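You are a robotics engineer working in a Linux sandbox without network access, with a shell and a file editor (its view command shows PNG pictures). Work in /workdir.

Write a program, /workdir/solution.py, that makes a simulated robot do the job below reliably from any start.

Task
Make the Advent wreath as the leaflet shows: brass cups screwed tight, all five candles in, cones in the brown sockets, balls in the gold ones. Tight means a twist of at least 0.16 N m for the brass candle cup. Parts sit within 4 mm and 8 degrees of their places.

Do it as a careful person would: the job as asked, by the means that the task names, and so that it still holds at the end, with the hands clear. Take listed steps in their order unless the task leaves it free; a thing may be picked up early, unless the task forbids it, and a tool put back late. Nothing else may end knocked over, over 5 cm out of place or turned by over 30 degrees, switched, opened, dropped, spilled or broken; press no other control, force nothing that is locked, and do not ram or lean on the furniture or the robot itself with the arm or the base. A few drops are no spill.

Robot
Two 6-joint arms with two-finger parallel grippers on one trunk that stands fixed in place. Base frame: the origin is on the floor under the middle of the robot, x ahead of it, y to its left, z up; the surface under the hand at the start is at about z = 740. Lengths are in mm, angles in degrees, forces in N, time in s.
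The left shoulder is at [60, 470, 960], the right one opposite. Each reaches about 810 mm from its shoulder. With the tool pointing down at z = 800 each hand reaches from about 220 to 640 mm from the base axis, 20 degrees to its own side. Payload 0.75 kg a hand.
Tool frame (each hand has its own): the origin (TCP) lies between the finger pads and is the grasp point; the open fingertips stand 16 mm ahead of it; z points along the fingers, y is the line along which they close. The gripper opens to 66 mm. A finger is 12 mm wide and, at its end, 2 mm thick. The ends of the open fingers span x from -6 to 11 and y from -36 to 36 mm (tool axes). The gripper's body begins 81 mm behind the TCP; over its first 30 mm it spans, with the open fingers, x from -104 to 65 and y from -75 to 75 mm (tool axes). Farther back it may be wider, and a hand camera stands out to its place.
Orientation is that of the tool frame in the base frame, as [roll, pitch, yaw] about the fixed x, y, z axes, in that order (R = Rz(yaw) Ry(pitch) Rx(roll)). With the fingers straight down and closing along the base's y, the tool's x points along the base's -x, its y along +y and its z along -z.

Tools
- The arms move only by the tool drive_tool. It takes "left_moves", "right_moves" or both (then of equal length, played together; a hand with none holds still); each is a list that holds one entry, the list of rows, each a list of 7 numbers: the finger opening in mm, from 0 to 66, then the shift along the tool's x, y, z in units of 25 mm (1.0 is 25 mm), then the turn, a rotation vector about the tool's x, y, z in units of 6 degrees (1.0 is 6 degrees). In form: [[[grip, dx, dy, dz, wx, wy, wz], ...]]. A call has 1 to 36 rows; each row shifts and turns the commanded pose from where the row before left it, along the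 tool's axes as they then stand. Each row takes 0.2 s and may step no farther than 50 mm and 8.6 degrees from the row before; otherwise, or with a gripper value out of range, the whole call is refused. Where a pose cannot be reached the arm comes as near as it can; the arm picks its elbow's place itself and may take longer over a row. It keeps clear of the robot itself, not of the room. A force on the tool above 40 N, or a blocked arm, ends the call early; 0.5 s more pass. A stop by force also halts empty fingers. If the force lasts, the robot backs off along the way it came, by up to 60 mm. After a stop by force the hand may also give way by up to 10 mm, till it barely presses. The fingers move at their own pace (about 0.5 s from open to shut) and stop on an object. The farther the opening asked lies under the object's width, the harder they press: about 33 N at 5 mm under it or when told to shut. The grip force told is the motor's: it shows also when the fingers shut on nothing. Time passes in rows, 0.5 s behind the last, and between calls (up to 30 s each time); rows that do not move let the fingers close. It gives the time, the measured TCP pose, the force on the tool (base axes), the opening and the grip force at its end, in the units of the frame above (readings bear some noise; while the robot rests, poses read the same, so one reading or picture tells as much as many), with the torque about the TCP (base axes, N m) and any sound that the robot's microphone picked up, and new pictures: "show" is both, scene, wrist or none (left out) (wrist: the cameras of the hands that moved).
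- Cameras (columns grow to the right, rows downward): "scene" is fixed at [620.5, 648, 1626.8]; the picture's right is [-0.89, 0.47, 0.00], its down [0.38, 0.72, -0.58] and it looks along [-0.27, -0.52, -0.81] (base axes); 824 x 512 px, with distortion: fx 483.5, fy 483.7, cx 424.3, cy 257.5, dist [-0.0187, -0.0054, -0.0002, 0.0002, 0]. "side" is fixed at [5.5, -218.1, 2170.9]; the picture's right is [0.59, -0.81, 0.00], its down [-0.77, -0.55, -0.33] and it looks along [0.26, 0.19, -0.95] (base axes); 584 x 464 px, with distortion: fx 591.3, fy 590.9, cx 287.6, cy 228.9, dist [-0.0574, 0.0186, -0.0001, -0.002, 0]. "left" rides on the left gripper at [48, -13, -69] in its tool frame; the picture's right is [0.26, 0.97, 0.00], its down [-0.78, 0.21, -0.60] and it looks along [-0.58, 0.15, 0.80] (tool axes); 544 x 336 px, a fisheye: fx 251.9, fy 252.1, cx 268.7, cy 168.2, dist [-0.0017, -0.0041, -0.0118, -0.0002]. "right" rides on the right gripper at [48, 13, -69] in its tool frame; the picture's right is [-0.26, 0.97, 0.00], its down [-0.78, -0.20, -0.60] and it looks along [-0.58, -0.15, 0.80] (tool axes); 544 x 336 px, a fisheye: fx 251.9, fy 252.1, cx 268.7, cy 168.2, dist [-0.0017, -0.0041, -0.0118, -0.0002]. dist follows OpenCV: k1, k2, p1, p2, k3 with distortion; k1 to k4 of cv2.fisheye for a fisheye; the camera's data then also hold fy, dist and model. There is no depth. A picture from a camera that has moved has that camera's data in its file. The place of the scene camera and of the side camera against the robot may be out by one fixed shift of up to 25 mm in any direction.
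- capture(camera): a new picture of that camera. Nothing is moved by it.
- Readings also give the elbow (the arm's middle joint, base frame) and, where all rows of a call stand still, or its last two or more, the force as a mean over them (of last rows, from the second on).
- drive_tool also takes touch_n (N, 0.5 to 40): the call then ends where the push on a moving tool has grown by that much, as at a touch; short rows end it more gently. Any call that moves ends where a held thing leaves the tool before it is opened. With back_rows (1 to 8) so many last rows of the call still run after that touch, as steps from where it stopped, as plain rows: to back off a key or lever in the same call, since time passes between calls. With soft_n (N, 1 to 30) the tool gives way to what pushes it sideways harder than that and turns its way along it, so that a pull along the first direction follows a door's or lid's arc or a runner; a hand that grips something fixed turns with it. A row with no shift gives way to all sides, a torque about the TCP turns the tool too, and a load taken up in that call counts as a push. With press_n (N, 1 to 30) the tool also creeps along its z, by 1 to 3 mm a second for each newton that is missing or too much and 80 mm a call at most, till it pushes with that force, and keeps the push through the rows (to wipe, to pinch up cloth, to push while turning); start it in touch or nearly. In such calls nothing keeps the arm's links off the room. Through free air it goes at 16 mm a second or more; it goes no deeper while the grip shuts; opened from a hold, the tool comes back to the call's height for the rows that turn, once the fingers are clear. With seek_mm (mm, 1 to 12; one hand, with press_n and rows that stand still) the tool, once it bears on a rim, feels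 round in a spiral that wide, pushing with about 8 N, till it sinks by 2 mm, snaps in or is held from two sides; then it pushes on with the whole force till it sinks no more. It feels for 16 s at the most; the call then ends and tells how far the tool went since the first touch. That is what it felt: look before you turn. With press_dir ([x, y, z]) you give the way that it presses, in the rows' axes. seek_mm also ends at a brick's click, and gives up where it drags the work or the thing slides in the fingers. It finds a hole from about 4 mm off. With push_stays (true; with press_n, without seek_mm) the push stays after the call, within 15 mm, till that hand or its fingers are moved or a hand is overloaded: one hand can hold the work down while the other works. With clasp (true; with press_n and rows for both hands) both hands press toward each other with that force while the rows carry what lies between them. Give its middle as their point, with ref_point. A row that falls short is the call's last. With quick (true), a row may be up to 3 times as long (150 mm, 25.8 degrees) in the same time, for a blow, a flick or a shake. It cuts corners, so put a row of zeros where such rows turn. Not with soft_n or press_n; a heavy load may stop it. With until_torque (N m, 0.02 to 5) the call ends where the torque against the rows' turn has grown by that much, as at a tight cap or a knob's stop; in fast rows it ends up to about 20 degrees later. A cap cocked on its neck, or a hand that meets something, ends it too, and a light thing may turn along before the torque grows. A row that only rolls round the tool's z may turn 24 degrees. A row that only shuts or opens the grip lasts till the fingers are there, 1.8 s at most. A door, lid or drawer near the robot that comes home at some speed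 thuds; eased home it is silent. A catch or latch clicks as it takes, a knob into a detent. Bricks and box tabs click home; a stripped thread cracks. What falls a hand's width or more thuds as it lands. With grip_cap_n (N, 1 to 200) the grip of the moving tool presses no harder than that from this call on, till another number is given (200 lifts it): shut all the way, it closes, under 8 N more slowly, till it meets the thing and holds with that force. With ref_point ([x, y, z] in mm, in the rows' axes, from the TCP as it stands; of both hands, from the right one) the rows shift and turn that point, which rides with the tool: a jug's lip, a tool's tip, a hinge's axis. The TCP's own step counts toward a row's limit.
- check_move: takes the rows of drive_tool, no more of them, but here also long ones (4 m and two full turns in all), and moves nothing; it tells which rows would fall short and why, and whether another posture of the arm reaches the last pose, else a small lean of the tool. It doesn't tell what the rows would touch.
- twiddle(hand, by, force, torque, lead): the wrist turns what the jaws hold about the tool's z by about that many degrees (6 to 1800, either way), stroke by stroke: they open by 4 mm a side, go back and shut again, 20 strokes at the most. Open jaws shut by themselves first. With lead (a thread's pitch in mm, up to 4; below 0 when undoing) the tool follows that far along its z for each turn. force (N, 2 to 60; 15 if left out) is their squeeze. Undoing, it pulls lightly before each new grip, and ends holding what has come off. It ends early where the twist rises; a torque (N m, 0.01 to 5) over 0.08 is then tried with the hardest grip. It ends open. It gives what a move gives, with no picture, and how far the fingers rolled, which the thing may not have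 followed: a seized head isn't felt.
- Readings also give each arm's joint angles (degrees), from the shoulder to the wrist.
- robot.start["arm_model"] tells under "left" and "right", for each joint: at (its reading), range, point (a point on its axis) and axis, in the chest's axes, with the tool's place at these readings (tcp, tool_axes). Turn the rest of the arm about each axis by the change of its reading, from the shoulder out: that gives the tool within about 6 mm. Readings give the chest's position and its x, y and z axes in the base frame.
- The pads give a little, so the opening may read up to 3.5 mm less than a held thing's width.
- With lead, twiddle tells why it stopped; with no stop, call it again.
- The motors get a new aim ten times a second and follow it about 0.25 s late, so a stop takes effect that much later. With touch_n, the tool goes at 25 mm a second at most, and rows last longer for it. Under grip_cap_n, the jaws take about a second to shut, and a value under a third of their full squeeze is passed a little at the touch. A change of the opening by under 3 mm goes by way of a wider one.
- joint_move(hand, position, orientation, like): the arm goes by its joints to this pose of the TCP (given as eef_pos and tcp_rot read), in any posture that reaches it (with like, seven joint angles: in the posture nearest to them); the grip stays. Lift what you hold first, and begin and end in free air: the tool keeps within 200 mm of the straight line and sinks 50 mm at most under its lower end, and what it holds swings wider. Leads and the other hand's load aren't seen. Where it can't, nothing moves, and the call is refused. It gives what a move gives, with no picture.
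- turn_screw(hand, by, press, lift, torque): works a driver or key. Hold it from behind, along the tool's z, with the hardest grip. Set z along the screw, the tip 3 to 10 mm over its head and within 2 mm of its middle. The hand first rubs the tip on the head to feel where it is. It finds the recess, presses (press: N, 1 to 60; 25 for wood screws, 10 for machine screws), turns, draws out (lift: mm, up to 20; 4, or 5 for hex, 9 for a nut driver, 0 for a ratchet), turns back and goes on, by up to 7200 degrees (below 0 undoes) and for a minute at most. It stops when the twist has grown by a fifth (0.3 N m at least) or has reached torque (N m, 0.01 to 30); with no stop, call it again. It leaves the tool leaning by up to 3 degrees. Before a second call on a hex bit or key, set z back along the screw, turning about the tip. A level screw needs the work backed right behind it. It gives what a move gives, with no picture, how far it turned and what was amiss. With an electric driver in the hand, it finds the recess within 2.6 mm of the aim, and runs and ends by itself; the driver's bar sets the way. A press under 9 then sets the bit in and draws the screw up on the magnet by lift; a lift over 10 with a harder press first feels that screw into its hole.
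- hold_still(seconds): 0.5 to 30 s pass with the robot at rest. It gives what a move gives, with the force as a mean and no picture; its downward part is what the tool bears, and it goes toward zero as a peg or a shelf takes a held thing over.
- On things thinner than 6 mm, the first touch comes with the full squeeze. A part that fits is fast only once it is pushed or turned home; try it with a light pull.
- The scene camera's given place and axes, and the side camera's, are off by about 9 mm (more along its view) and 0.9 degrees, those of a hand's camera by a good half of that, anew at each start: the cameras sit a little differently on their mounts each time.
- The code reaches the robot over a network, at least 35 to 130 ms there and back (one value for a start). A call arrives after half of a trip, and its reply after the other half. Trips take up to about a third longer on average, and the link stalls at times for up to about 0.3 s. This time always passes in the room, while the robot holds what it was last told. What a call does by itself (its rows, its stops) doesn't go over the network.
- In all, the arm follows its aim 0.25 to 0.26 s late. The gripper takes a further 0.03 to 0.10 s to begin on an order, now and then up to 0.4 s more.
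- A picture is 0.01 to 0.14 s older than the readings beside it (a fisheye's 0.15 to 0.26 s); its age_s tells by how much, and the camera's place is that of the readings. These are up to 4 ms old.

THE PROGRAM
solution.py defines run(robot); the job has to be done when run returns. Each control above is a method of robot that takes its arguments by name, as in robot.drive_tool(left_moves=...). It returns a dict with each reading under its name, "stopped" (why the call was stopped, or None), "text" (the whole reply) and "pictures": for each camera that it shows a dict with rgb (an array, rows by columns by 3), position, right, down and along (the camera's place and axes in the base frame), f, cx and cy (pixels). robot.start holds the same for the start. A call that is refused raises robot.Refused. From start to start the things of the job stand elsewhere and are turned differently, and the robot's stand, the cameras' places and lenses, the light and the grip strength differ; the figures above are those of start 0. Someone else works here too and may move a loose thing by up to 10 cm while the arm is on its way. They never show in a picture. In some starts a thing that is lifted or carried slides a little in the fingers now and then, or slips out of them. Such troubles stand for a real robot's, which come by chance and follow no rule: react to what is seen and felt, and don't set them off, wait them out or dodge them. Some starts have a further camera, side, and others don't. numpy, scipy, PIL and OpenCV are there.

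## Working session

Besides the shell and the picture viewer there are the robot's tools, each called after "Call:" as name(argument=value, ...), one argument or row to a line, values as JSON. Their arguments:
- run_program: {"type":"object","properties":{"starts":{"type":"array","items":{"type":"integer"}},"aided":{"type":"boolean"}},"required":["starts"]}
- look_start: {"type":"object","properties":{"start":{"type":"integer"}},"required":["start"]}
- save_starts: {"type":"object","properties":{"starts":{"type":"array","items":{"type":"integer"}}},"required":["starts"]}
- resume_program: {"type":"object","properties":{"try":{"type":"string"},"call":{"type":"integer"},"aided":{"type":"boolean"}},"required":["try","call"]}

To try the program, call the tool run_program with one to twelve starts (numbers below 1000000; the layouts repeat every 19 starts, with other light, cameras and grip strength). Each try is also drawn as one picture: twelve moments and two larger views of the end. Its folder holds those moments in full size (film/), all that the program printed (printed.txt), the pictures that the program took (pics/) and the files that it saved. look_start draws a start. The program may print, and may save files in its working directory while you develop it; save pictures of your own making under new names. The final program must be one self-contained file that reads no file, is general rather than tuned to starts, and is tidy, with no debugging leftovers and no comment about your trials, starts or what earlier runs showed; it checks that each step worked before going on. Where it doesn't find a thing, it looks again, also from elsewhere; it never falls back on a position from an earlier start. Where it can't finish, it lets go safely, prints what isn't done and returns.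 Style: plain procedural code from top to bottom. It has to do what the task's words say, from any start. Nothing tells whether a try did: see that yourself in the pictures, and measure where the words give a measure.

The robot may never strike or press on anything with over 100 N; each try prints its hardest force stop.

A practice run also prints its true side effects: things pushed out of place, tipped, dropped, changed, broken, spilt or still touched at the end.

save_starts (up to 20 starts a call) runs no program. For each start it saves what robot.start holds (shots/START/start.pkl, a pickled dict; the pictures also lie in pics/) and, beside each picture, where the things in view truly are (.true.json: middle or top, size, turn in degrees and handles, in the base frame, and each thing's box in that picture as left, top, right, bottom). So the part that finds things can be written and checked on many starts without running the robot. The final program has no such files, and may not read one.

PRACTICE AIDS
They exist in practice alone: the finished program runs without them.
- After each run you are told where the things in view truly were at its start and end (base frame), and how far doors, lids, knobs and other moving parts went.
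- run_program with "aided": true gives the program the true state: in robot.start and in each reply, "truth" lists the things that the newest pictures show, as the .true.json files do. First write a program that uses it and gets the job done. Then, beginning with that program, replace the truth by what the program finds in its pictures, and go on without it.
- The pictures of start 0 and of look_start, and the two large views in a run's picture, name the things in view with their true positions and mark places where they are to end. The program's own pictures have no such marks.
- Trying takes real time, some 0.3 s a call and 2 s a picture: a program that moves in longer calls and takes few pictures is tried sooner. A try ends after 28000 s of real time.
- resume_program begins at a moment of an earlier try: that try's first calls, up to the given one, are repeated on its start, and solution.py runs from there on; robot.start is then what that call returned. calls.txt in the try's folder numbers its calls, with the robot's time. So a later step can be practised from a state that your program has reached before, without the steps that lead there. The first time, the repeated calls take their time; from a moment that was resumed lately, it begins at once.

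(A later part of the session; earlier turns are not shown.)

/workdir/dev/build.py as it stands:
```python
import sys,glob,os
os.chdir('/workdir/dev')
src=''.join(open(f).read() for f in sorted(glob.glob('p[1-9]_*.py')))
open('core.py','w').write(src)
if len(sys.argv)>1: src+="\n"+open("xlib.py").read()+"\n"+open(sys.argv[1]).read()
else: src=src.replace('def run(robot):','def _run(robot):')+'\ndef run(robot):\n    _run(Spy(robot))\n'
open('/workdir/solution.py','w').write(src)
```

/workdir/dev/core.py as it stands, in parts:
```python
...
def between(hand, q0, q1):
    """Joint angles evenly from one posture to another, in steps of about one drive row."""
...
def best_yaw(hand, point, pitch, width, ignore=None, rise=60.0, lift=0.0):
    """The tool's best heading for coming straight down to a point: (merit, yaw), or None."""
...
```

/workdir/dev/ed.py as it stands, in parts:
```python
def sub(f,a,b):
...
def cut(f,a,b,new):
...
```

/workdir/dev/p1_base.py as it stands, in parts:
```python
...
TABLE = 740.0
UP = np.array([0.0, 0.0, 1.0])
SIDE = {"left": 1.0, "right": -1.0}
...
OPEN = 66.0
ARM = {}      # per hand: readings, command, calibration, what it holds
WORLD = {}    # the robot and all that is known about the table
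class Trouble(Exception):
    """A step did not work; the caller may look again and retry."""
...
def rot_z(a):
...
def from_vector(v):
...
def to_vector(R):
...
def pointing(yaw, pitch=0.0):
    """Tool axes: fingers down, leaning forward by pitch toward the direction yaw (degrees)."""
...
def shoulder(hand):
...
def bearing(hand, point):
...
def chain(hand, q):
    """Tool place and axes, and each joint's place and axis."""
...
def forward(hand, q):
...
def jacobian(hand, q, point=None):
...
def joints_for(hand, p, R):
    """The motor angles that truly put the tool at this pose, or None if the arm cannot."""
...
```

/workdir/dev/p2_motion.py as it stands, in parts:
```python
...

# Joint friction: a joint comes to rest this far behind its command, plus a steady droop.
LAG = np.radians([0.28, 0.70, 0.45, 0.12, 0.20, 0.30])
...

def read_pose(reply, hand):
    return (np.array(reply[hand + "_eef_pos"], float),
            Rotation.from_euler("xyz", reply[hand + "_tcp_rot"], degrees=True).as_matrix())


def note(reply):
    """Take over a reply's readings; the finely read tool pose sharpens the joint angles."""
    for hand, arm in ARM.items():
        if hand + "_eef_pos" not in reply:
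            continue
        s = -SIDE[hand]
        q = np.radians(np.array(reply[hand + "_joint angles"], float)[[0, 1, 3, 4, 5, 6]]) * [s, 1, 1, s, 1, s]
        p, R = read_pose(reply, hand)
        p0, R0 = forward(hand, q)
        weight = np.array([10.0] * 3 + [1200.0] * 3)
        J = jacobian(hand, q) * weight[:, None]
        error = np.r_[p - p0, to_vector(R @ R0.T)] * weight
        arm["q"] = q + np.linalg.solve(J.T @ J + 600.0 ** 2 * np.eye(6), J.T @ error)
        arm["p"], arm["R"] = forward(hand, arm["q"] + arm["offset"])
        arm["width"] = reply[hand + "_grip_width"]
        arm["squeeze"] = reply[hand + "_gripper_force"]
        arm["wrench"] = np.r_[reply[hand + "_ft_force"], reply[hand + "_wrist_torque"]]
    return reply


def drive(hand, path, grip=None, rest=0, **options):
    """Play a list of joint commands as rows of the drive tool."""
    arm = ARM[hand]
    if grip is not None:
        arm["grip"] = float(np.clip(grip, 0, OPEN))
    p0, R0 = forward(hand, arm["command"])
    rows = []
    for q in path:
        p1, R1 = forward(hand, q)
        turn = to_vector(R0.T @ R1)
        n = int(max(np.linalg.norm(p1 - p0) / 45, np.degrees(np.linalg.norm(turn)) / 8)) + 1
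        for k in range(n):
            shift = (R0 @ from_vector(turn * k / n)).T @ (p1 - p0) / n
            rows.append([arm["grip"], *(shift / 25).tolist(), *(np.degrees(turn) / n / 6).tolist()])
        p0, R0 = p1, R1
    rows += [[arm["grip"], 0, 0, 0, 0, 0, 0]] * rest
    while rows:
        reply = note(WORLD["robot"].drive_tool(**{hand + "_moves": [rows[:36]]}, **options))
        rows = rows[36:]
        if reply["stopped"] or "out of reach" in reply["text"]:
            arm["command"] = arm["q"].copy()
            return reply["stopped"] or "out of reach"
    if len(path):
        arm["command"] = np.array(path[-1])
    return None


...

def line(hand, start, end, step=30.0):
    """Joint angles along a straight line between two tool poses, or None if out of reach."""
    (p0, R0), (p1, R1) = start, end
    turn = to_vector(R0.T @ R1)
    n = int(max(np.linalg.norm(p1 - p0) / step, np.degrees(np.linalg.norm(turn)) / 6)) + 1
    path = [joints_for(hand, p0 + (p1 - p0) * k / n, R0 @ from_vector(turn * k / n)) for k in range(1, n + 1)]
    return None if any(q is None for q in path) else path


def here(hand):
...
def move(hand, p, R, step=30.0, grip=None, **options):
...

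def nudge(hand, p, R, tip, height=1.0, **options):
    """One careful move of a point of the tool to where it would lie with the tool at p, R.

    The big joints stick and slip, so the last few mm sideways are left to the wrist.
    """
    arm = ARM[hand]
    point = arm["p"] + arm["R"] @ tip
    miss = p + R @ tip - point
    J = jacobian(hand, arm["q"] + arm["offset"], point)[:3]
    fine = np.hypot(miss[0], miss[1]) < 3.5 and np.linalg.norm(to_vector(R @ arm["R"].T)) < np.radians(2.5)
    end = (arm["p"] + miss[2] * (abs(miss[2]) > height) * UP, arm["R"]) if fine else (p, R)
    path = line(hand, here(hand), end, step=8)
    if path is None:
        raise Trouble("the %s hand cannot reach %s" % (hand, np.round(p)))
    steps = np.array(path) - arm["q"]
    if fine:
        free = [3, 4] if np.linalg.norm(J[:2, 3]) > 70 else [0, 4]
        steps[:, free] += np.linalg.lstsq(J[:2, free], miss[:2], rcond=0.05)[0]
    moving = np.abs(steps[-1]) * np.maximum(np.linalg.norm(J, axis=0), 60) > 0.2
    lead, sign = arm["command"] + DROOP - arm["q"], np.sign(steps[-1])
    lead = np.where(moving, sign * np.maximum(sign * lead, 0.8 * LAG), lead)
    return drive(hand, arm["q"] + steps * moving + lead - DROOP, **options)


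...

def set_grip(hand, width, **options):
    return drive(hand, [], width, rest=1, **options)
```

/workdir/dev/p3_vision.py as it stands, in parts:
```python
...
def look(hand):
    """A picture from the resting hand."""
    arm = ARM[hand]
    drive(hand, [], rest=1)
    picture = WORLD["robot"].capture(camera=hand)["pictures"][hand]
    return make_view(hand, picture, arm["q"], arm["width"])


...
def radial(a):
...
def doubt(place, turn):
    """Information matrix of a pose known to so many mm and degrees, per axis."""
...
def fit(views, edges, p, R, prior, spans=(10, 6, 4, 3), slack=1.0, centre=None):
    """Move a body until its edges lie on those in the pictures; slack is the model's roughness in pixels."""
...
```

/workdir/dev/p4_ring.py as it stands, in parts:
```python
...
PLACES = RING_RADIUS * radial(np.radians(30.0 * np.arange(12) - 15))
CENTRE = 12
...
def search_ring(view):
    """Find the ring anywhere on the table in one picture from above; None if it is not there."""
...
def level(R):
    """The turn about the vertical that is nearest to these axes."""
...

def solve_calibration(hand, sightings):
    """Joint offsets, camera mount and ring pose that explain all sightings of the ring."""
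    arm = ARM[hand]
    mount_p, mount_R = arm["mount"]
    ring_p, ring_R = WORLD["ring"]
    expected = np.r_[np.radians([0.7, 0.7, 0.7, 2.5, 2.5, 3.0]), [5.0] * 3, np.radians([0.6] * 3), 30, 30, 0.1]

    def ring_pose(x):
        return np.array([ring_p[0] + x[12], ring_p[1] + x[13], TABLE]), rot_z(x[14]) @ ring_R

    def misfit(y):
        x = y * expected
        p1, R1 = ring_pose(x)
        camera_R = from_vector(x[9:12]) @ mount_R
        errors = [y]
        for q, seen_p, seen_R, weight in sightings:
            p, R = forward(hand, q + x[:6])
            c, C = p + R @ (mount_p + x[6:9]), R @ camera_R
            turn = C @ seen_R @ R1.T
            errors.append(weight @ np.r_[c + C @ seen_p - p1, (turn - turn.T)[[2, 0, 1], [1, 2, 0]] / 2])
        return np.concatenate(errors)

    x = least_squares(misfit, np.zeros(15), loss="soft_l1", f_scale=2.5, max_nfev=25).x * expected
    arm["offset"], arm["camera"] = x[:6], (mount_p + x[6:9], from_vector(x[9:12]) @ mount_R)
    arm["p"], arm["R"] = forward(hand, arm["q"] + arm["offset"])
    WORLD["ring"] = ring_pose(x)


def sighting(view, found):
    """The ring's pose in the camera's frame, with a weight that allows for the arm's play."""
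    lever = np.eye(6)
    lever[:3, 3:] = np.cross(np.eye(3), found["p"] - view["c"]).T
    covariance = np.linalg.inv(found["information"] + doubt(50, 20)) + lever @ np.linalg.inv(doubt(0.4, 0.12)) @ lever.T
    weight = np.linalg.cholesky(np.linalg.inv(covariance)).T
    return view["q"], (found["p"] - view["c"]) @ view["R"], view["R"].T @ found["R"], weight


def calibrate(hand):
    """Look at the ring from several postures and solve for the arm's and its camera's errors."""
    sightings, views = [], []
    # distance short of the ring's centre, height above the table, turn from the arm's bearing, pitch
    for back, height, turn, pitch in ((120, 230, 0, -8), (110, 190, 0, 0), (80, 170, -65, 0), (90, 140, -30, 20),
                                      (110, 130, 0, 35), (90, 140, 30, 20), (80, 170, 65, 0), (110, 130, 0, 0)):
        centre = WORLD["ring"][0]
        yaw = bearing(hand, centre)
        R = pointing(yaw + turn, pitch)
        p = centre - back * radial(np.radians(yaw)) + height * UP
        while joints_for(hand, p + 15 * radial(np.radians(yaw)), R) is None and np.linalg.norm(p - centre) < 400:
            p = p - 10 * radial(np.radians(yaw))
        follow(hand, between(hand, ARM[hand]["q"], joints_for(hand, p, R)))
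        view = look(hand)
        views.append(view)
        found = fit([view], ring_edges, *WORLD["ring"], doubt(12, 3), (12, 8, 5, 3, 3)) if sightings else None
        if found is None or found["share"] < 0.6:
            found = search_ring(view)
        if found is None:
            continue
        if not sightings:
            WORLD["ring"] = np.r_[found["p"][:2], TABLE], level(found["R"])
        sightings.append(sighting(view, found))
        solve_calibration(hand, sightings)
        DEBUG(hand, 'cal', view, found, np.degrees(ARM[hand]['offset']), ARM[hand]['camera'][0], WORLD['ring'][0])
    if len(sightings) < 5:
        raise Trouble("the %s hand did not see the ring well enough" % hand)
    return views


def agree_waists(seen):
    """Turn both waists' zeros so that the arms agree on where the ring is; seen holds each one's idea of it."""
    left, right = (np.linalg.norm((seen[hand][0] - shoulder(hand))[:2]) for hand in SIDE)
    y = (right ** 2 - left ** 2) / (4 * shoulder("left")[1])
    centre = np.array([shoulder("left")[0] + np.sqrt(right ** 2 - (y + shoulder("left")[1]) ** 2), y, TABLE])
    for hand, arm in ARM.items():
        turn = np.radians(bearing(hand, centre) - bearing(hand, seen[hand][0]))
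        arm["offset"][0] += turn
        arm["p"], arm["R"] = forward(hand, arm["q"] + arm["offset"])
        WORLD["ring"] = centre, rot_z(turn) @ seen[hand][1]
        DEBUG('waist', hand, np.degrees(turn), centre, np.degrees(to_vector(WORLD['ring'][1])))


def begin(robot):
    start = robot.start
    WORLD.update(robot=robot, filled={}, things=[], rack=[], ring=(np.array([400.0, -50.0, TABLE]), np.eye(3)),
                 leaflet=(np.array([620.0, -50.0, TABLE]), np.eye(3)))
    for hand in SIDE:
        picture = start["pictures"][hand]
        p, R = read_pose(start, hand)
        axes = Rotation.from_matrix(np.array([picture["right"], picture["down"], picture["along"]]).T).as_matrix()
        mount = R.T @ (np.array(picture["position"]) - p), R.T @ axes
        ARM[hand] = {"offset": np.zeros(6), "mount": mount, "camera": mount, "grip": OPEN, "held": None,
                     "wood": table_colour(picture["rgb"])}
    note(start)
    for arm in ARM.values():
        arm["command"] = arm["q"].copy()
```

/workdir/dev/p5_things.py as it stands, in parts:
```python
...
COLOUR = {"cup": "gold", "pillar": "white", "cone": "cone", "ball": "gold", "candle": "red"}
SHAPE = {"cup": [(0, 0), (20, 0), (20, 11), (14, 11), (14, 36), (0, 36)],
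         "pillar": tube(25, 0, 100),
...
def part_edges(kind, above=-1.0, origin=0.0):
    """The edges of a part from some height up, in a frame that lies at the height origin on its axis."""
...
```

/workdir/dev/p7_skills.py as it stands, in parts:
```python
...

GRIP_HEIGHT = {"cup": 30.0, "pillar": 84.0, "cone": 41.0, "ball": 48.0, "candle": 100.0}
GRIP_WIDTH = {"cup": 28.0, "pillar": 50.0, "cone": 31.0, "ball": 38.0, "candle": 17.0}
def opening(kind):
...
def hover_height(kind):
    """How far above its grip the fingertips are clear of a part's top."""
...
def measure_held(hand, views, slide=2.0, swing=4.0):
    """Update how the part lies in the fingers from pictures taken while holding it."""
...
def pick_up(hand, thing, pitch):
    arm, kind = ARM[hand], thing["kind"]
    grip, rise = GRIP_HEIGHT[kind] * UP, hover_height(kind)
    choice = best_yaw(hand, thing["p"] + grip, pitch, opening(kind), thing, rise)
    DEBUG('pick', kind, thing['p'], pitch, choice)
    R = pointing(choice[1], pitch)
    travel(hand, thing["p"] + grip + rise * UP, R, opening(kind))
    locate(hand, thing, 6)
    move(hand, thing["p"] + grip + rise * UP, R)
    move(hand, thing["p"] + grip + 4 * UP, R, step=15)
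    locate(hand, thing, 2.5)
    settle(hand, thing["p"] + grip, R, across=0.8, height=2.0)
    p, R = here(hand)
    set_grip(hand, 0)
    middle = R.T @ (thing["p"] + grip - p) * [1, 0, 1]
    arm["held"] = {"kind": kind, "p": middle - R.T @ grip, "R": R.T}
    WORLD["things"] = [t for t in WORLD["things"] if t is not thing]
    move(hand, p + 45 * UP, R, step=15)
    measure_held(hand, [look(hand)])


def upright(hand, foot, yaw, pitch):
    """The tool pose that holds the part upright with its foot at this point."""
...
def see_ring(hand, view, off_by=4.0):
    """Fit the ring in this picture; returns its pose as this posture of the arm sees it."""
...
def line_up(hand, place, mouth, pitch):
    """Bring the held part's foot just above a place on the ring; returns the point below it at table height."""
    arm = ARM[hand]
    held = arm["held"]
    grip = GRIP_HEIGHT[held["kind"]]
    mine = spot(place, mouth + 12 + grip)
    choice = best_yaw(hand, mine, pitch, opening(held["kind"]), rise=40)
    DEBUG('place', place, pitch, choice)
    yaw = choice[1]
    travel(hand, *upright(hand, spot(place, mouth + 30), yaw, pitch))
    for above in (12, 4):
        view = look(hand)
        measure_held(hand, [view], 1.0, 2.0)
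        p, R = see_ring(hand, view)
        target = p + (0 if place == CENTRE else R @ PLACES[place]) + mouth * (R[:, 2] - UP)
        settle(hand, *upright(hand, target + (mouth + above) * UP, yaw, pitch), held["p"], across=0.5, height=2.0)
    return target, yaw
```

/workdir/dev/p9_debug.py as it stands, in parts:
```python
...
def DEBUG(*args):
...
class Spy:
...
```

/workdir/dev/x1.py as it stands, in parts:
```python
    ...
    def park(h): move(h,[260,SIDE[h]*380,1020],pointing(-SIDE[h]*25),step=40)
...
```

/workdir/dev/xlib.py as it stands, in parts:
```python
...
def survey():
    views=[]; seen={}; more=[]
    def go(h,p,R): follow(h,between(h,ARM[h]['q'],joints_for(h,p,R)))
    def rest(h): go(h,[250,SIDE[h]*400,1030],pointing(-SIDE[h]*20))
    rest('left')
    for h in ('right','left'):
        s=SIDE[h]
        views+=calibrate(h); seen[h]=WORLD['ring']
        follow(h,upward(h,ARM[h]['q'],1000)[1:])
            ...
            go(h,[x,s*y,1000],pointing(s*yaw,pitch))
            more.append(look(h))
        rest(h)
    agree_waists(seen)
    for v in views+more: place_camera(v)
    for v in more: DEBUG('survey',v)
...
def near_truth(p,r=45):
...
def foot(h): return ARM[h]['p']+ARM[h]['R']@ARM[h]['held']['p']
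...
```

View /workdir/v/m1.png

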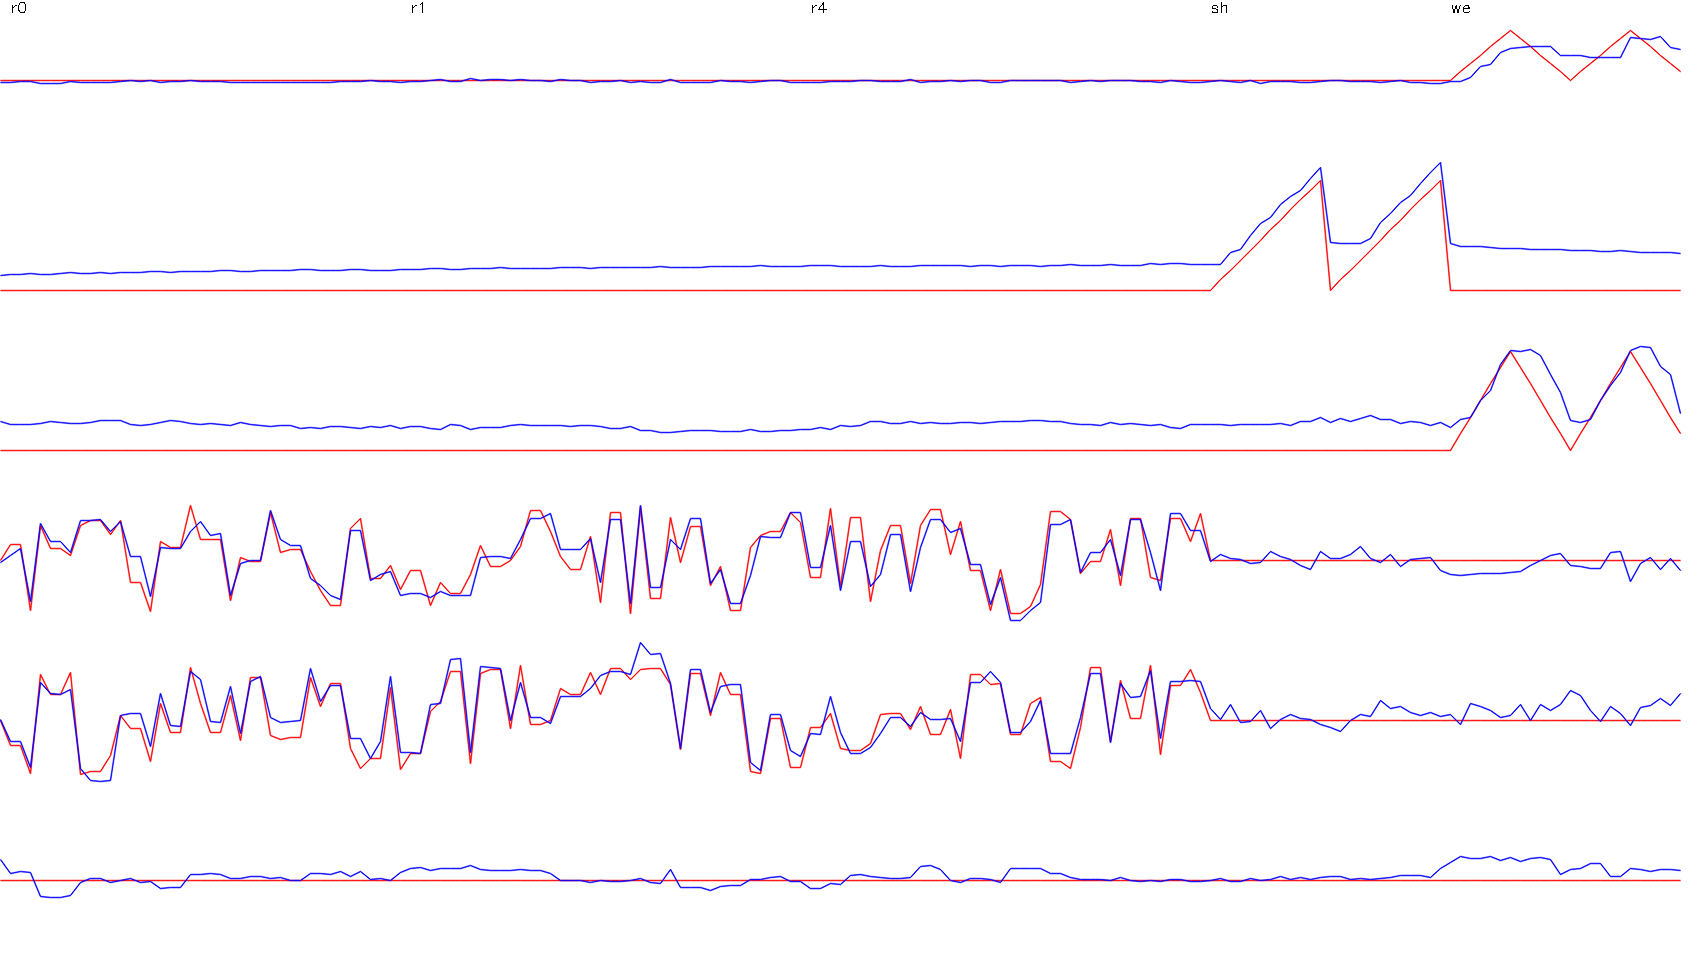

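```bash
cd /workdir/dev; python3 - <<'EOF'
from ed import *
cut('p2_motion.py','# Joint friction:','def read_pose','''# Friction: a moving joint comes to rest this far behind its aim.
LAG = np.radians([0.32, 0.66, 0.48, 0.10, 0.12, 0.25])


''')
cut('p2_motion.py','def drive(','def line(','''def droop(hand, q):
    """How far each joint settles beyond its command: the arm's weight, and a part learned on the way."""
    elbow, wrist = (chain(hand, q)[2][2:4] - shoulder(hand)) @ radial(q[0])
    return np.radians([0, (wrist + 0.6 * elbow) / 485, (wrist - elbow) / 540, 0, 0.07, 0]) + ARM[hand]["bias"]


def drive(hand, aims, grip=None, rest=0, **options):
    """Play a list of joint aims as rows of the drive tool; returns why it stopped early, or None."""
    arm = ARM[hand]
    if grip is not None:
        arm["grip"] = float(np.clip(grip, 0, OPEN))
    p0, R0 = forward(hand, arm["command"])
    rows = []
    for q in aims:
        arm["command"] = q - droop(hand, q)
        p1, R1 = forward(hand, arm["command"])
        turn = to_vector(R0.T @ R1)
        n = int(max(np.linalg.norm(p1 - p0) / 45, np.degrees(np.linalg.norm(turn)) / 8)) + 1
        for k in range(n):
            shift = (R0 @ from_vector(turn * k / n)).T @ (p1 - p0) / n
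            rows.append([arm["grip"], *(shift / 25).tolist(), *(np.degrees(turn) / n / 6).tolist()])
        p0, R0 = p1, R1
    rows += [[arm["grip"], 0, 0, 0, 0, 0, 0]] * rest
    for first in range(0, len(rows), 36):
        reply = note(WORLD["robot"].drive_tool(**{hand + "_moves": [rows[first:first + 36]]}, **options))
        if reply["stopped"] or "out of reach" in reply["text"]:
            arm["command"] = arm["q"].copy()
            return reply["stopped"] or "out of reach"
    return None


def anchor(hand):
    """In free air, give the arm an absolute command where it is, so that later rows start from a known one."""
    arm = ARM[hand]
    command = arm["q"] - droop(hand, arm["q"])
    p, R = forward(hand, command)
    try:
        note(WORLD["robot"].joint_move(hand=hand, position=p.tolist(), like=arm["readings"],
                                       orientation=Rotation.from_matrix(R).as_euler("xyz", degrees=True).tolist()))
        arm["command"] = command
    except WORLD["robot"].Refused:
        pass


def follow(hand, path, grip=None, **options):
    """Move the joints through these angles, leading each by its friction lag."""
    arm = ARM[hand]
    aims, lead, last, run = [], np.zeros(6), arm["q"], np.zeros(6)
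    for q in path:
        moving = np.abs(q - last) > np.radians(0.06)
        run = np.where(moving, run * (run * (q - last) > 0) + q - last, run)
        lead, last = np.sign(run) * LAG, np.where(moving, q, last)
        aims.append(q + lead)
    stopped = drive(hand, aims, grip, **options)
    if path and not stopped:
        DEBUG('   follow', hand, np.degrees(arm["q"] - path[-1]), np.sign(run) * (np.abs(run) > np.radians(1.5)), np.degrees(arm["bias"]))
        arm["bias"] += 0.2 * np.clip(arm["q"] - path[-1], -0.01, 0.01) * (np.abs(run) > np.radians(1.5))
    return stopped


''')
cut('p2_motion.py','def nudge(','def set_grip','''def tip_at(hand, tip):
    return ARM[hand]["p"] + ARM[hand]["R"] @ tip


def nudge(hand, tip, target, height=1.0, step=6.0, **options):
    """A slow, short move of a point of the tool. Waist and elbow stick and slip, so they are left at rest."""
    arm = ARM[hand]
    start = tip_at(hand, tip)
    free = [1, 3, 4] if abs(target[2] - start[2]) > height else [3, 4]
    n = int(np.linalg.norm(target - start) / step) + 1
    q, aims = arm["q"].copy(), []
    for k in range(1, n + 1):
        for _ in range(2):
            p, R = forward(hand, q + arm["offset"])
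            J = jacobian(hand, q + arm["offset"], p + R @ tip)[:len(free), free]
            miss = start + (target - start) * k / n - p - R @ tip
            q[free] += np.linalg.solve(J.T @ J + 100 * np.eye(len(free)), J.T @ miss[:len(free)])
        aims.append(q + np.sign(q - arm["q"]) * LAG)
    return drive(hand, aims, **options)


def settle(hand, tip, target, across=1.0, height=1.5, tries=4):
    """Nudge until that point of the tool has arrived."""
    for _ in range(tries):
        miss = target - tip_at(hand, tip)
        DEBUG('   miss', miss)
        if np.hypot(miss[0], miss[1]) < across and abs(miss[2]) < height:
            return
        if np.hypot(miss[0], miss[1]) > 4.5:
            move(hand, ARM[hand]["p"] + miss, ARM[hand]["R"], step=10)
        else:
            nudge(hand, tip, target, height)


''')
sub('p2_motion.py','''        arm["width"] =''','''        arm["readings"] = list(reply[hand + "_joint angles"])
        arm["width"] =''')
sub('p3_vision.py','''    drive(hand, [], rest=1)
''','''    drive(hand, [arm["q"]], rest=1)
''')
cut('p4_ring.py','def solve_calibration','def sighting','''def solve_calibration():
    """Both arms' joint offsets and camera mounts, and the ring's pose, that explain all sightings of the ring."""
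    ring_p, ring_R = WORLD["ring"]
    per_arm = np.r_[np.radians([2.0, 0.7, 0.7, 2.5, 2.5, 3.0]), [5.0] * 3, np.radians([0.6] * 3)]
    expected = np.r_[per_arm, per_arm, 50, 50, 0.2]

    def unpack(y):
        x = y * expected
        arms = {hand: (e[:6], ARM[hand]["mount"][0] + e[6:9], from_vector(e[9:]) @ ARM[hand]["mount"][1])
                for hand, e in zip(SIDE, (x[:12], x[12:24]))}
        return arms, (np.array([ring_p[0] + x[24], ring_p[1] + x[25], TABLE]), rot_z(x[26]) @ ring_R)

    def misfit(y):
        arms, (p1, R1) = unpack(y)
        errors = [y]
        for hand, q, seen_p, seen_R, weight in WORLD["sightings"]:
            offset, camera_p, camera_R = arms[hand]
            p, R = forward(hand, q + offset)
            c, C = p + R @ camera_p, R @ camera_R
            turn = C @ seen_R @ R1.T
            errors.append(weight @ np.r_[c + C @ seen_p - p1, (turn - turn.T)[[2, 0, 1], [1, 2, 0]] / 2])
        return np.concatenate(errors)

    solved = least_squares(misfit, np.r_[WORLD["calibration"], 0, 0, 0], loss="soft_l1", f_scale=2.5, max_nfev=12).x
    WORLD["calibration"] = solved[:24]
    arms, WORLD["ring"] = unpack(solved)
    for hand, arm in ARM.items():
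        arm["offset"], arm["camera"] = arms[hand][0], arms[hand][1:]
        arm["p"], arm["R"] = forward(hand, arm["q"] + arm["offset"])


''')
sub('p4_ring.py','''    return view["q"], (found''','''    return view["hand"], view["q"], (found''')
cut('p4_ring.py','def calibrate','def begin','''def add_sighting(view, first):
    """Find the ring in a picture and improve the calibration with it."""
    found = None if first else fit([view], ring_edges, *WORLD["ring"], doubt(12, 3), (12, 8, 5, 3, 3))
    if found is None or found["share"] < 0.6:
        found = search_ring(view)
    if found is None:
        return False
    if WORLD["sightings"]:
        turn = to_vector(level(found["R"]).T @ WORLD["ring"][1])[2]
        found["R"] = found["R"] @ rot_z(np.round(turn / (np.pi / 2)) * np.pi / 2)
    else:
        WORLD["ring"] = np.r_[found["p"][:2], TABLE], level(found["R"])
    WORLD["sightings"].append(sighting(view, found))
    solve_calibration()
    hand = view["hand"]; DEBUG(hand, 'cal', view, found, np.degrees(ARM[hand]['offset']), ARM[hand]['camera'][0], WORLD['ring'][0])
    return True


def calibrate(hand):
    """Look at the ring from several postures and solve for the arm's and its camera's errors."""
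    seen, views = 0, []
    # distance short of the ring's centre, height above the table, turn from the arm's bearing, pitch
    for back, height, turn, pitch in ((120, 230, 0, -8), (110, 190, 0, 0), (80, 170, -65, 0), (90, 140, -30, 20),
                                      (110, 130, 0, 35), (90, 140, 30, 20), (80, 170, 65, 0), (110, 130, 0, 0)):
        centre = WORLD["ring"][0]
        yaw = bearing(hand, centre)
        R = pointing(yaw + turn, pitch)
        p = centre - back * radial(np.radians(yaw)) + height * UP
        while joints_for(hand, p + 15 * radial(np.radians(yaw)), R) is None and np.linalg.norm(p - centre) < 400:
            p = p - 10 * radial(np.radians(yaw))
        follow(hand, between(hand, ARM[hand]["q"], joints_for(hand, p, R)))
        views.append(look(hand))
        seen += add_sighting(views[-1], first=seen == 0)
    if seen < 5:
        raise Trouble("the %s hand did not see the ring well enough" % hand)
    return views


''')
sub('p4_ring.py','''    for arm in ARM.values():
        arm["command"] = arm["q"].copy()''','''    for hand, arm in ARM.items():
        arm["command"] = arm["q"] - droop(hand, arm["q"])
        anchor(hand)''')
sub('p4_ring.py','''things=[], rack=[], ring''','''things=[], rack=[], sightings=[], calibration=np.zeros(24),
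                 ring''')
sub('p4_ring.py','''{"offset": np.zeros(6), "mount"''','''{"offset": np.zeros(6), "bias": np.zeros(6), "mount"''')
sub('xlib.py',"; seen[h]=WORLD['ring']","")
sub('xlib.py',"    agree_waists(seen)\n","")
sub('xlib.py',"            more.append(look(h))\n","            more.append(look(h))\n            if y==190: add_sighting(more[-1],False)\n")
sub('p5_things.py','(20, 0), (20, 11), (14, 11), (14, 36)','(20, 0), (20, 12), (14, 12), (14, 36)')
sub('p7_skills.py','"cup": 30.0, "pillar": 84','"cup": 34.0, "pillar": 84')
sub('p7_skills.py','''    settle(hand, thing["p"] + grip, R, across=0.8, height=2.0)
    p, R = here(hand)
    set_grip(hand, 0)
''','''    settle(hand, np.zeros(3), thing["p"] + grip, across=1.2, height=2.0)
    p, R = here(hand)
    drive(hand, [arm["q"]], 0, rest=3)
''')
cut('p7_skills.py','    for above in (12, 4):',None,'''    for above in (9, 3):
        view = look(hand)
        measure_held(hand, [view], 1.0, 2.0)
        p, R = see_ring(hand, view)
        target = p + (0 if place == CENTRE else R @ PLACES[place]) + mouth * (R[:, 2] - UP)
        if above == 9:
            move(hand, *upright(hand, target + (mouth + above) * UP, yaw, pitch), step=10)
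    settle(hand, held["p"], target + (mouth + 3) * UP)
    return target, yaw
''')
EOF
cat >> xlib.py <<'EOF'
def sounds(): return [l for l in WORLD['robot'].last['text'].split('\n') if 'sound' in l or 'heard' in l or 'click' in l]
def down(h,target,z0,z1,fmax,step=3):
    tip=ARM[h]['held']['p']
    for z in np.arange(z0,z1,-step):
        nudge(h,tip,target+z*UP); DEBUG('down',z,foot(h)-target,ARM[h]['wrench'],ARM[h]['width'],sounds())
        if ARM[h]['wrench'][2]>fmax: break
def enter(h,target,mouth):
    tip=ARM[h]['held']['p']
    for k in range(4):
        nudge(h,tip,target+(mouth-5)*UP,step=3); DEBUG('enter',k,foot(h)-target-mouth*UP,ARM[h]['wrench'])
        if foot(h)[2]-target[2]<mouth-2.7: return True
        nudge(h,tip,target+(mouth+3)*UP); settle(h,tip,target+(mouth+3)*UP)
def roll(h,deg,per=20,**k):
    a=ARM[h]; n=int(abs(deg)/per)+1
    rows=[[a['grip'],0,0,0,0,0,deg/n/6]]*n
    r=note(WORLD['robot'].drive_tool(**{h+'_moves':[rows]},**k))
    if r['stopped']: a['command']=a['q'].copy()
    else: a['command']=a['command']+np.radians([0,0,0,0,0,deg])
    return r['stopped']
def put(h,kind,target,seat,place):
    ARM[h]['held']=None; drive(h,[ARM[h]['q']],GRIP_WIDTH[kind]+16,rest=2)
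    p,R=here(h); move(h,p+hover_height(kind)*UP,R,step=15)
    t={'kind':kind,'p':target+seat*UP,'place':place}; WORLD['things'].append(t); WORLD['filled'][place]=kind
    v=look(h); f=fit([v],part_edges(kind,above=30 if kind!='cup' else -1),t['p'],np.eye(3),doubt(3,3)); DEBUG('placed',v,f,target,np.degrees(to_vector(f['R'])),near_truth(target,25))
    return t
def best(h,kind,pitch):
    ts=[t for t in WORLD['things'] if t['kind']==kind and t['place'] is None]
    return max(ts,key=lambda t:(best_yaw(h,t['p']+GRIP_HEIGHT[kind]*UP,pitch,opening(kind),t,hover_height(kind)) or (-99,0))[0])
EOF
cat > x3.py <<'EOF'
def run(robot):
  robot=Spy(robot); begin(robot); survey()
  try:
    h='right'; a=ARM[h]; place=8
    pick_up(h,best(h,'cup',0),0)
    target,yaw=line_up(h,place,30.5,0); enter(h,target,30.5); down(h,target,24,20,6)
    v=look(h); DEBUG('on stud',v,near_truth(target)); a['held']=None
    for k in range(6):
        set_grip(h,38); roll(h,-150-np.degrees(a['q'][5]),23); set_grip(h,0)
        st=roll(h,300,12 if k<2 else 9,until_torque=0.12); DEBUG('stroke',np.degrees(a['q']),a['p']-target,a['wrench'],a['width'],st)
        v=look(h); DEBUG('after',v,near_truth(target))
        if st: break
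    for k in range(14):
        roll(h,1.5 if k<8 else 3); DEBUG('more',np.degrees(a['q'][5]),np.degrees(a['command'][5]),a['wrench'],sounds())
        if k%3==1: robot.capture(camera=h); DEBUG(near_truth(target))
    put(h,'cup',target,22,place)
    pick_up(h,best(h,'pillar',20),20)
    target,yaw=line_up(h,CENTRE,22.4,20); enter(h,target,22.4); down(h,target,15,-5,20); put(h,'pillar',target,10,CENTRE)
    pick_up(h,best(h,'candle',25),25)
    target,yaw=line_up(h,place,58,25); enter(h,target,58); down(h,target,50,15,25); put(h,'candle',target,35,place)
    WORLD['filled'][place]='cup'
    park(h); h='left'
    for kind,place in (('cone',3),('ball',4)):
      pick_up(h,best(h,kind,20),20)
      target,yaw=line_up(h,place,38,20); enter(h,target,38); down(h,target,30,0,20); t=put(h,kind,target,20,place)
      if kind=='ball':
        t['p'][2]=760; pick_up(h,t,20); DEBUG(near_truth(target,25))
  except Trouble as e: DEBUG(e)
EOF
python3 build.py x3.py; python3 -c "import core"
```

```text
(no output)
```

Call:
run_program(
  starts=[0,9],
  aided=true,
)

```text
start 0: the program crashed; ended at 1 s after 1 calls; force stops 0; side effects: none; picture: runs/010_start0/film.png
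truly, at the start (base frame, mm): fir wreath ring middle [392.0, 12.0, 759.0], turned -179.0 degrees; red candle middle [483.0, -238.0, 821.0], turned -89.0 degrees; pine cone pick middle [226.0, 222.0, 775.0], turned 143.0 degrees; gold ball pick middle [571.0, 417.0, 774.0], turned 174.0 degrees; red candle middle [484.0, -294.0, 821.0], turned -89.0 degrees; pine cone pick middle [267.0, 460.0, 775.0], turned 140.0 degrees; gold ball pick middle [470.0, 220.0, 773.0], turned 137.0 degrees; red candle middle [485.0, -350.0, 821.0], turned -89.0 degrees; pine cone pick middle [430.0, 461.0, 775.0], turned 76.0 degrees; gold ball pick middle [491.0, 511.0, 774.0], turned 16.0 degrees; red candle middle [485.0, -406.0, 821.0], turned -89.0 degrees; pine cone pick middle [351.0, 249.0, 775.0], turned -166.0 degrees; gold ball pick middle [586.0, 323.0, 774.0], turned 10.0 degrees; white pillar candle middle [379.0, -416.0, 790.0], turned 177.0 degrees; brass candle cup middle [407.0, -284.0, 758.0], turned 174.0 degrees; brass candle cup middle [213.0, -312.0, 758.0], turned 160.0 degrees
truly, at the end (base frame, mm): fir wreath ring middle [392.0, 12.0, 759.0], turned -179.0 degrees; red candle middle [483.0, -238.0, 821.0], turned -89.0 degrees; pine cone pick middle [226.0, 222.0, 775.0], turned 143.0 degrees; gold ball pick middle [571.0, 417.0, 774.0], turned 174.0 degrees; red candle middle [484.0, -294.0, 821.0], turned -89.0 degrees; pine cone pick middle [267.0, 460.0, 775.0], turned 140.0 degrees; gold ball pick middle [470.0, 220.0, 773.0], turned 137.0 degrees; red candle middle [485.0, -350.0, 821.0], turned -89.0 degrees; pine cone pick middle [430.0, 461.0, 775.0], turned 76.0 degrees; gold ball pick middle [491.0, 511.0, 774.0], turned 16.0 degrees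; red candle middle [485.0, -406.0, 821.0], turned -89.0 degrees; pine cone pick middle [351.0, 249.0, 775.0], turned -166.0 degrees; gold ball pick middle [586.0, 323.0, 774.0], turned 10.0 degrees; white pillar candle middle [379.0, -416.0, 790.0], turned 177.0 degrees; brass candle cup middle [407.0, -284.0, 758.0], turned 174.0 degrees; brass candle cup middle [213.0, -312.0, 758.0], turned 160.0 degrees
Traceback (most recent call last):
  File "solution.py", line 1164, in run
    robot=Spy(robot); begin(robot); survey()
                      ~~~~~^^^^^^^
  File "solution.py", line 657, in begin
    anchor(hand)
    ~~~~~~^^^^^^
  File "solution.py", line 186, in anchor
    note(WORLD["robot"].joint_move(hand=hand, position=p.tolist(), like=arm["readings"],
         ~~~~~~~~~~~~~~~~~~~~~~~~~^^^^^^^^^^^^^^^^^^^^^^^^^^^^^^^^^^^^^^^^^^^^^^^^^^^^^^
  File "solution.py", line 1096, in call
    _pickle.dump((self.n, name, k, {a: b for a, b in r.items() if a not in ('pictures', 'truth')}, {h: ARM[h]['command'] for h in ARM}), self.raw); self.raw.flush()
                                                                                                       ~~~~~~^^^^^^^^^^^
KeyError: 'command'

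start 9: the program crashed; ended at 1 s after 1 calls; force stops 0; side effects: none; picture: runs/010_start9/film.png
truly, at the start (base frame, mm): fir wreath ring middle [398.0, -10.0, 759.0], turned -91.0 degrees; red candle middle [459.0, -242.0, 821.0], turned -94.0 degrees; pine cone pick middle [494.0, 189.0, 775.0], turned -68.0 degrees; gold ball pick middle [278.0, 249.0, 774.0], turned 14.0 degrees; red candle middle [455.0, -298.0, 821.0], turned -94.0 degrees; pine cone pick middle [257.0, 398.0, 775.0], turned -135.0 degrees; gold ball pick middle [427.0, 213.0, 773.0], turned 60.0 degrees; red candle middle [451.0, -354.0, 821.0], turned -94.0 degrees; pine cone pick middle [338.0, 232.0, 775.0], turned 34.0 degrees; gold ball pick middle [462.0, 416.0, 774.0], turned -97.0 degrees; red candle middle [448.0, -410.0, 821.0], turned -94.0 degrees; pine cone pick middle [599.0, 395.0, 775.0], turned 31.0 degrees; gold ball pick middle [496.0, 303.0, 774.0], turned 116.0 degrees; white pillar candle middle [223.0, -459.0, 790.0], turned 106.0 degrees; brass candle cup middle [367.0, -366.0, 758.0], turned 120.0 degrees; brass candle cup middle [331.0, -510.0, 758.0], turned -84.0 degrees
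truly, at the end (base frame, mm): fir wreath ring middle [398.0, -10.0, 759.0], turned -91.0 degrees; red candle middle [459.0, -242.0, 821.0], turned -94.0 degrees; pine cone pick middle [494.0, 189.0, 775.0], turned -68.0 degrees; gold ball pick middle [278.0, 249.0, 774.0], turned 14.0 degrees; red candle middle [455.0, -298.0, 821.0], turned -94.0 degrees; pine cone pick middle [257.0, 398.0, 775.0], turned -135.0 degrees; gold ball pick middle [427.0, 213.0, 773.0], turned 60.0 degrees; red candle middle [451.0, -354.0, 821.0], turned -94.0 degrees; pine cone pick middle [338.0, 232.0, 775.0], turned 34.0 degrees; gold ball pick middle [462.0, 416.0, 774.0], turned -97.0 degrees; red candle middle [448.0, -410.0, 821.0], turned -94.0 degrees; pine cone pick middle [599.0, 395.0, 775.0], turned 31.0 degrees; gold ball pick middle [496.0, 303.0, 774.0], turned 116.0 degrees; white pillar candle middle [223.0, -459.0, 790.0], turned 106.0 degrees; brass candle cup middle [367.0, -366.0, 758.0], turned 120.0 degrees; brass candle cup middle [331.0, -510.0, 758.0], turned -84.0 degrees
Traceback (most recent call last):
  File "solution.py", line 1164, in run
    robot=Spy(robot); begin(robot); survey()
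                      ~~~~~^^^^^^^
  File "solution.py", line 657, in begin
    anchor(hand)
    ~~~~~~^^^^^^
  File "solution.py", line 186, in anchor
    note(WORLD["robot"].joint_move(hand=hand, position=p.tolist(), like=arm["readings"],
         ~~~~~~~~~~~~~~~~~~~~~~~~~^^^^^^^^^^^^^^^^^^^^^^^^^^^^^^^^^^^^^^^^^^^^^^^^^^^^^^
  File "solution.py", line 1096, in call
    _pickle.dump((self.n, name, k, {a: b for a, b in r.items() if a not in ('pictures', 'truth')}, {h: ARM[h]['command'] for h in ARM}), self.raw); self.raw.flush()
                                                                                                       ~~~~~~^^^^^^^^^^^
KeyError: 'command'
```

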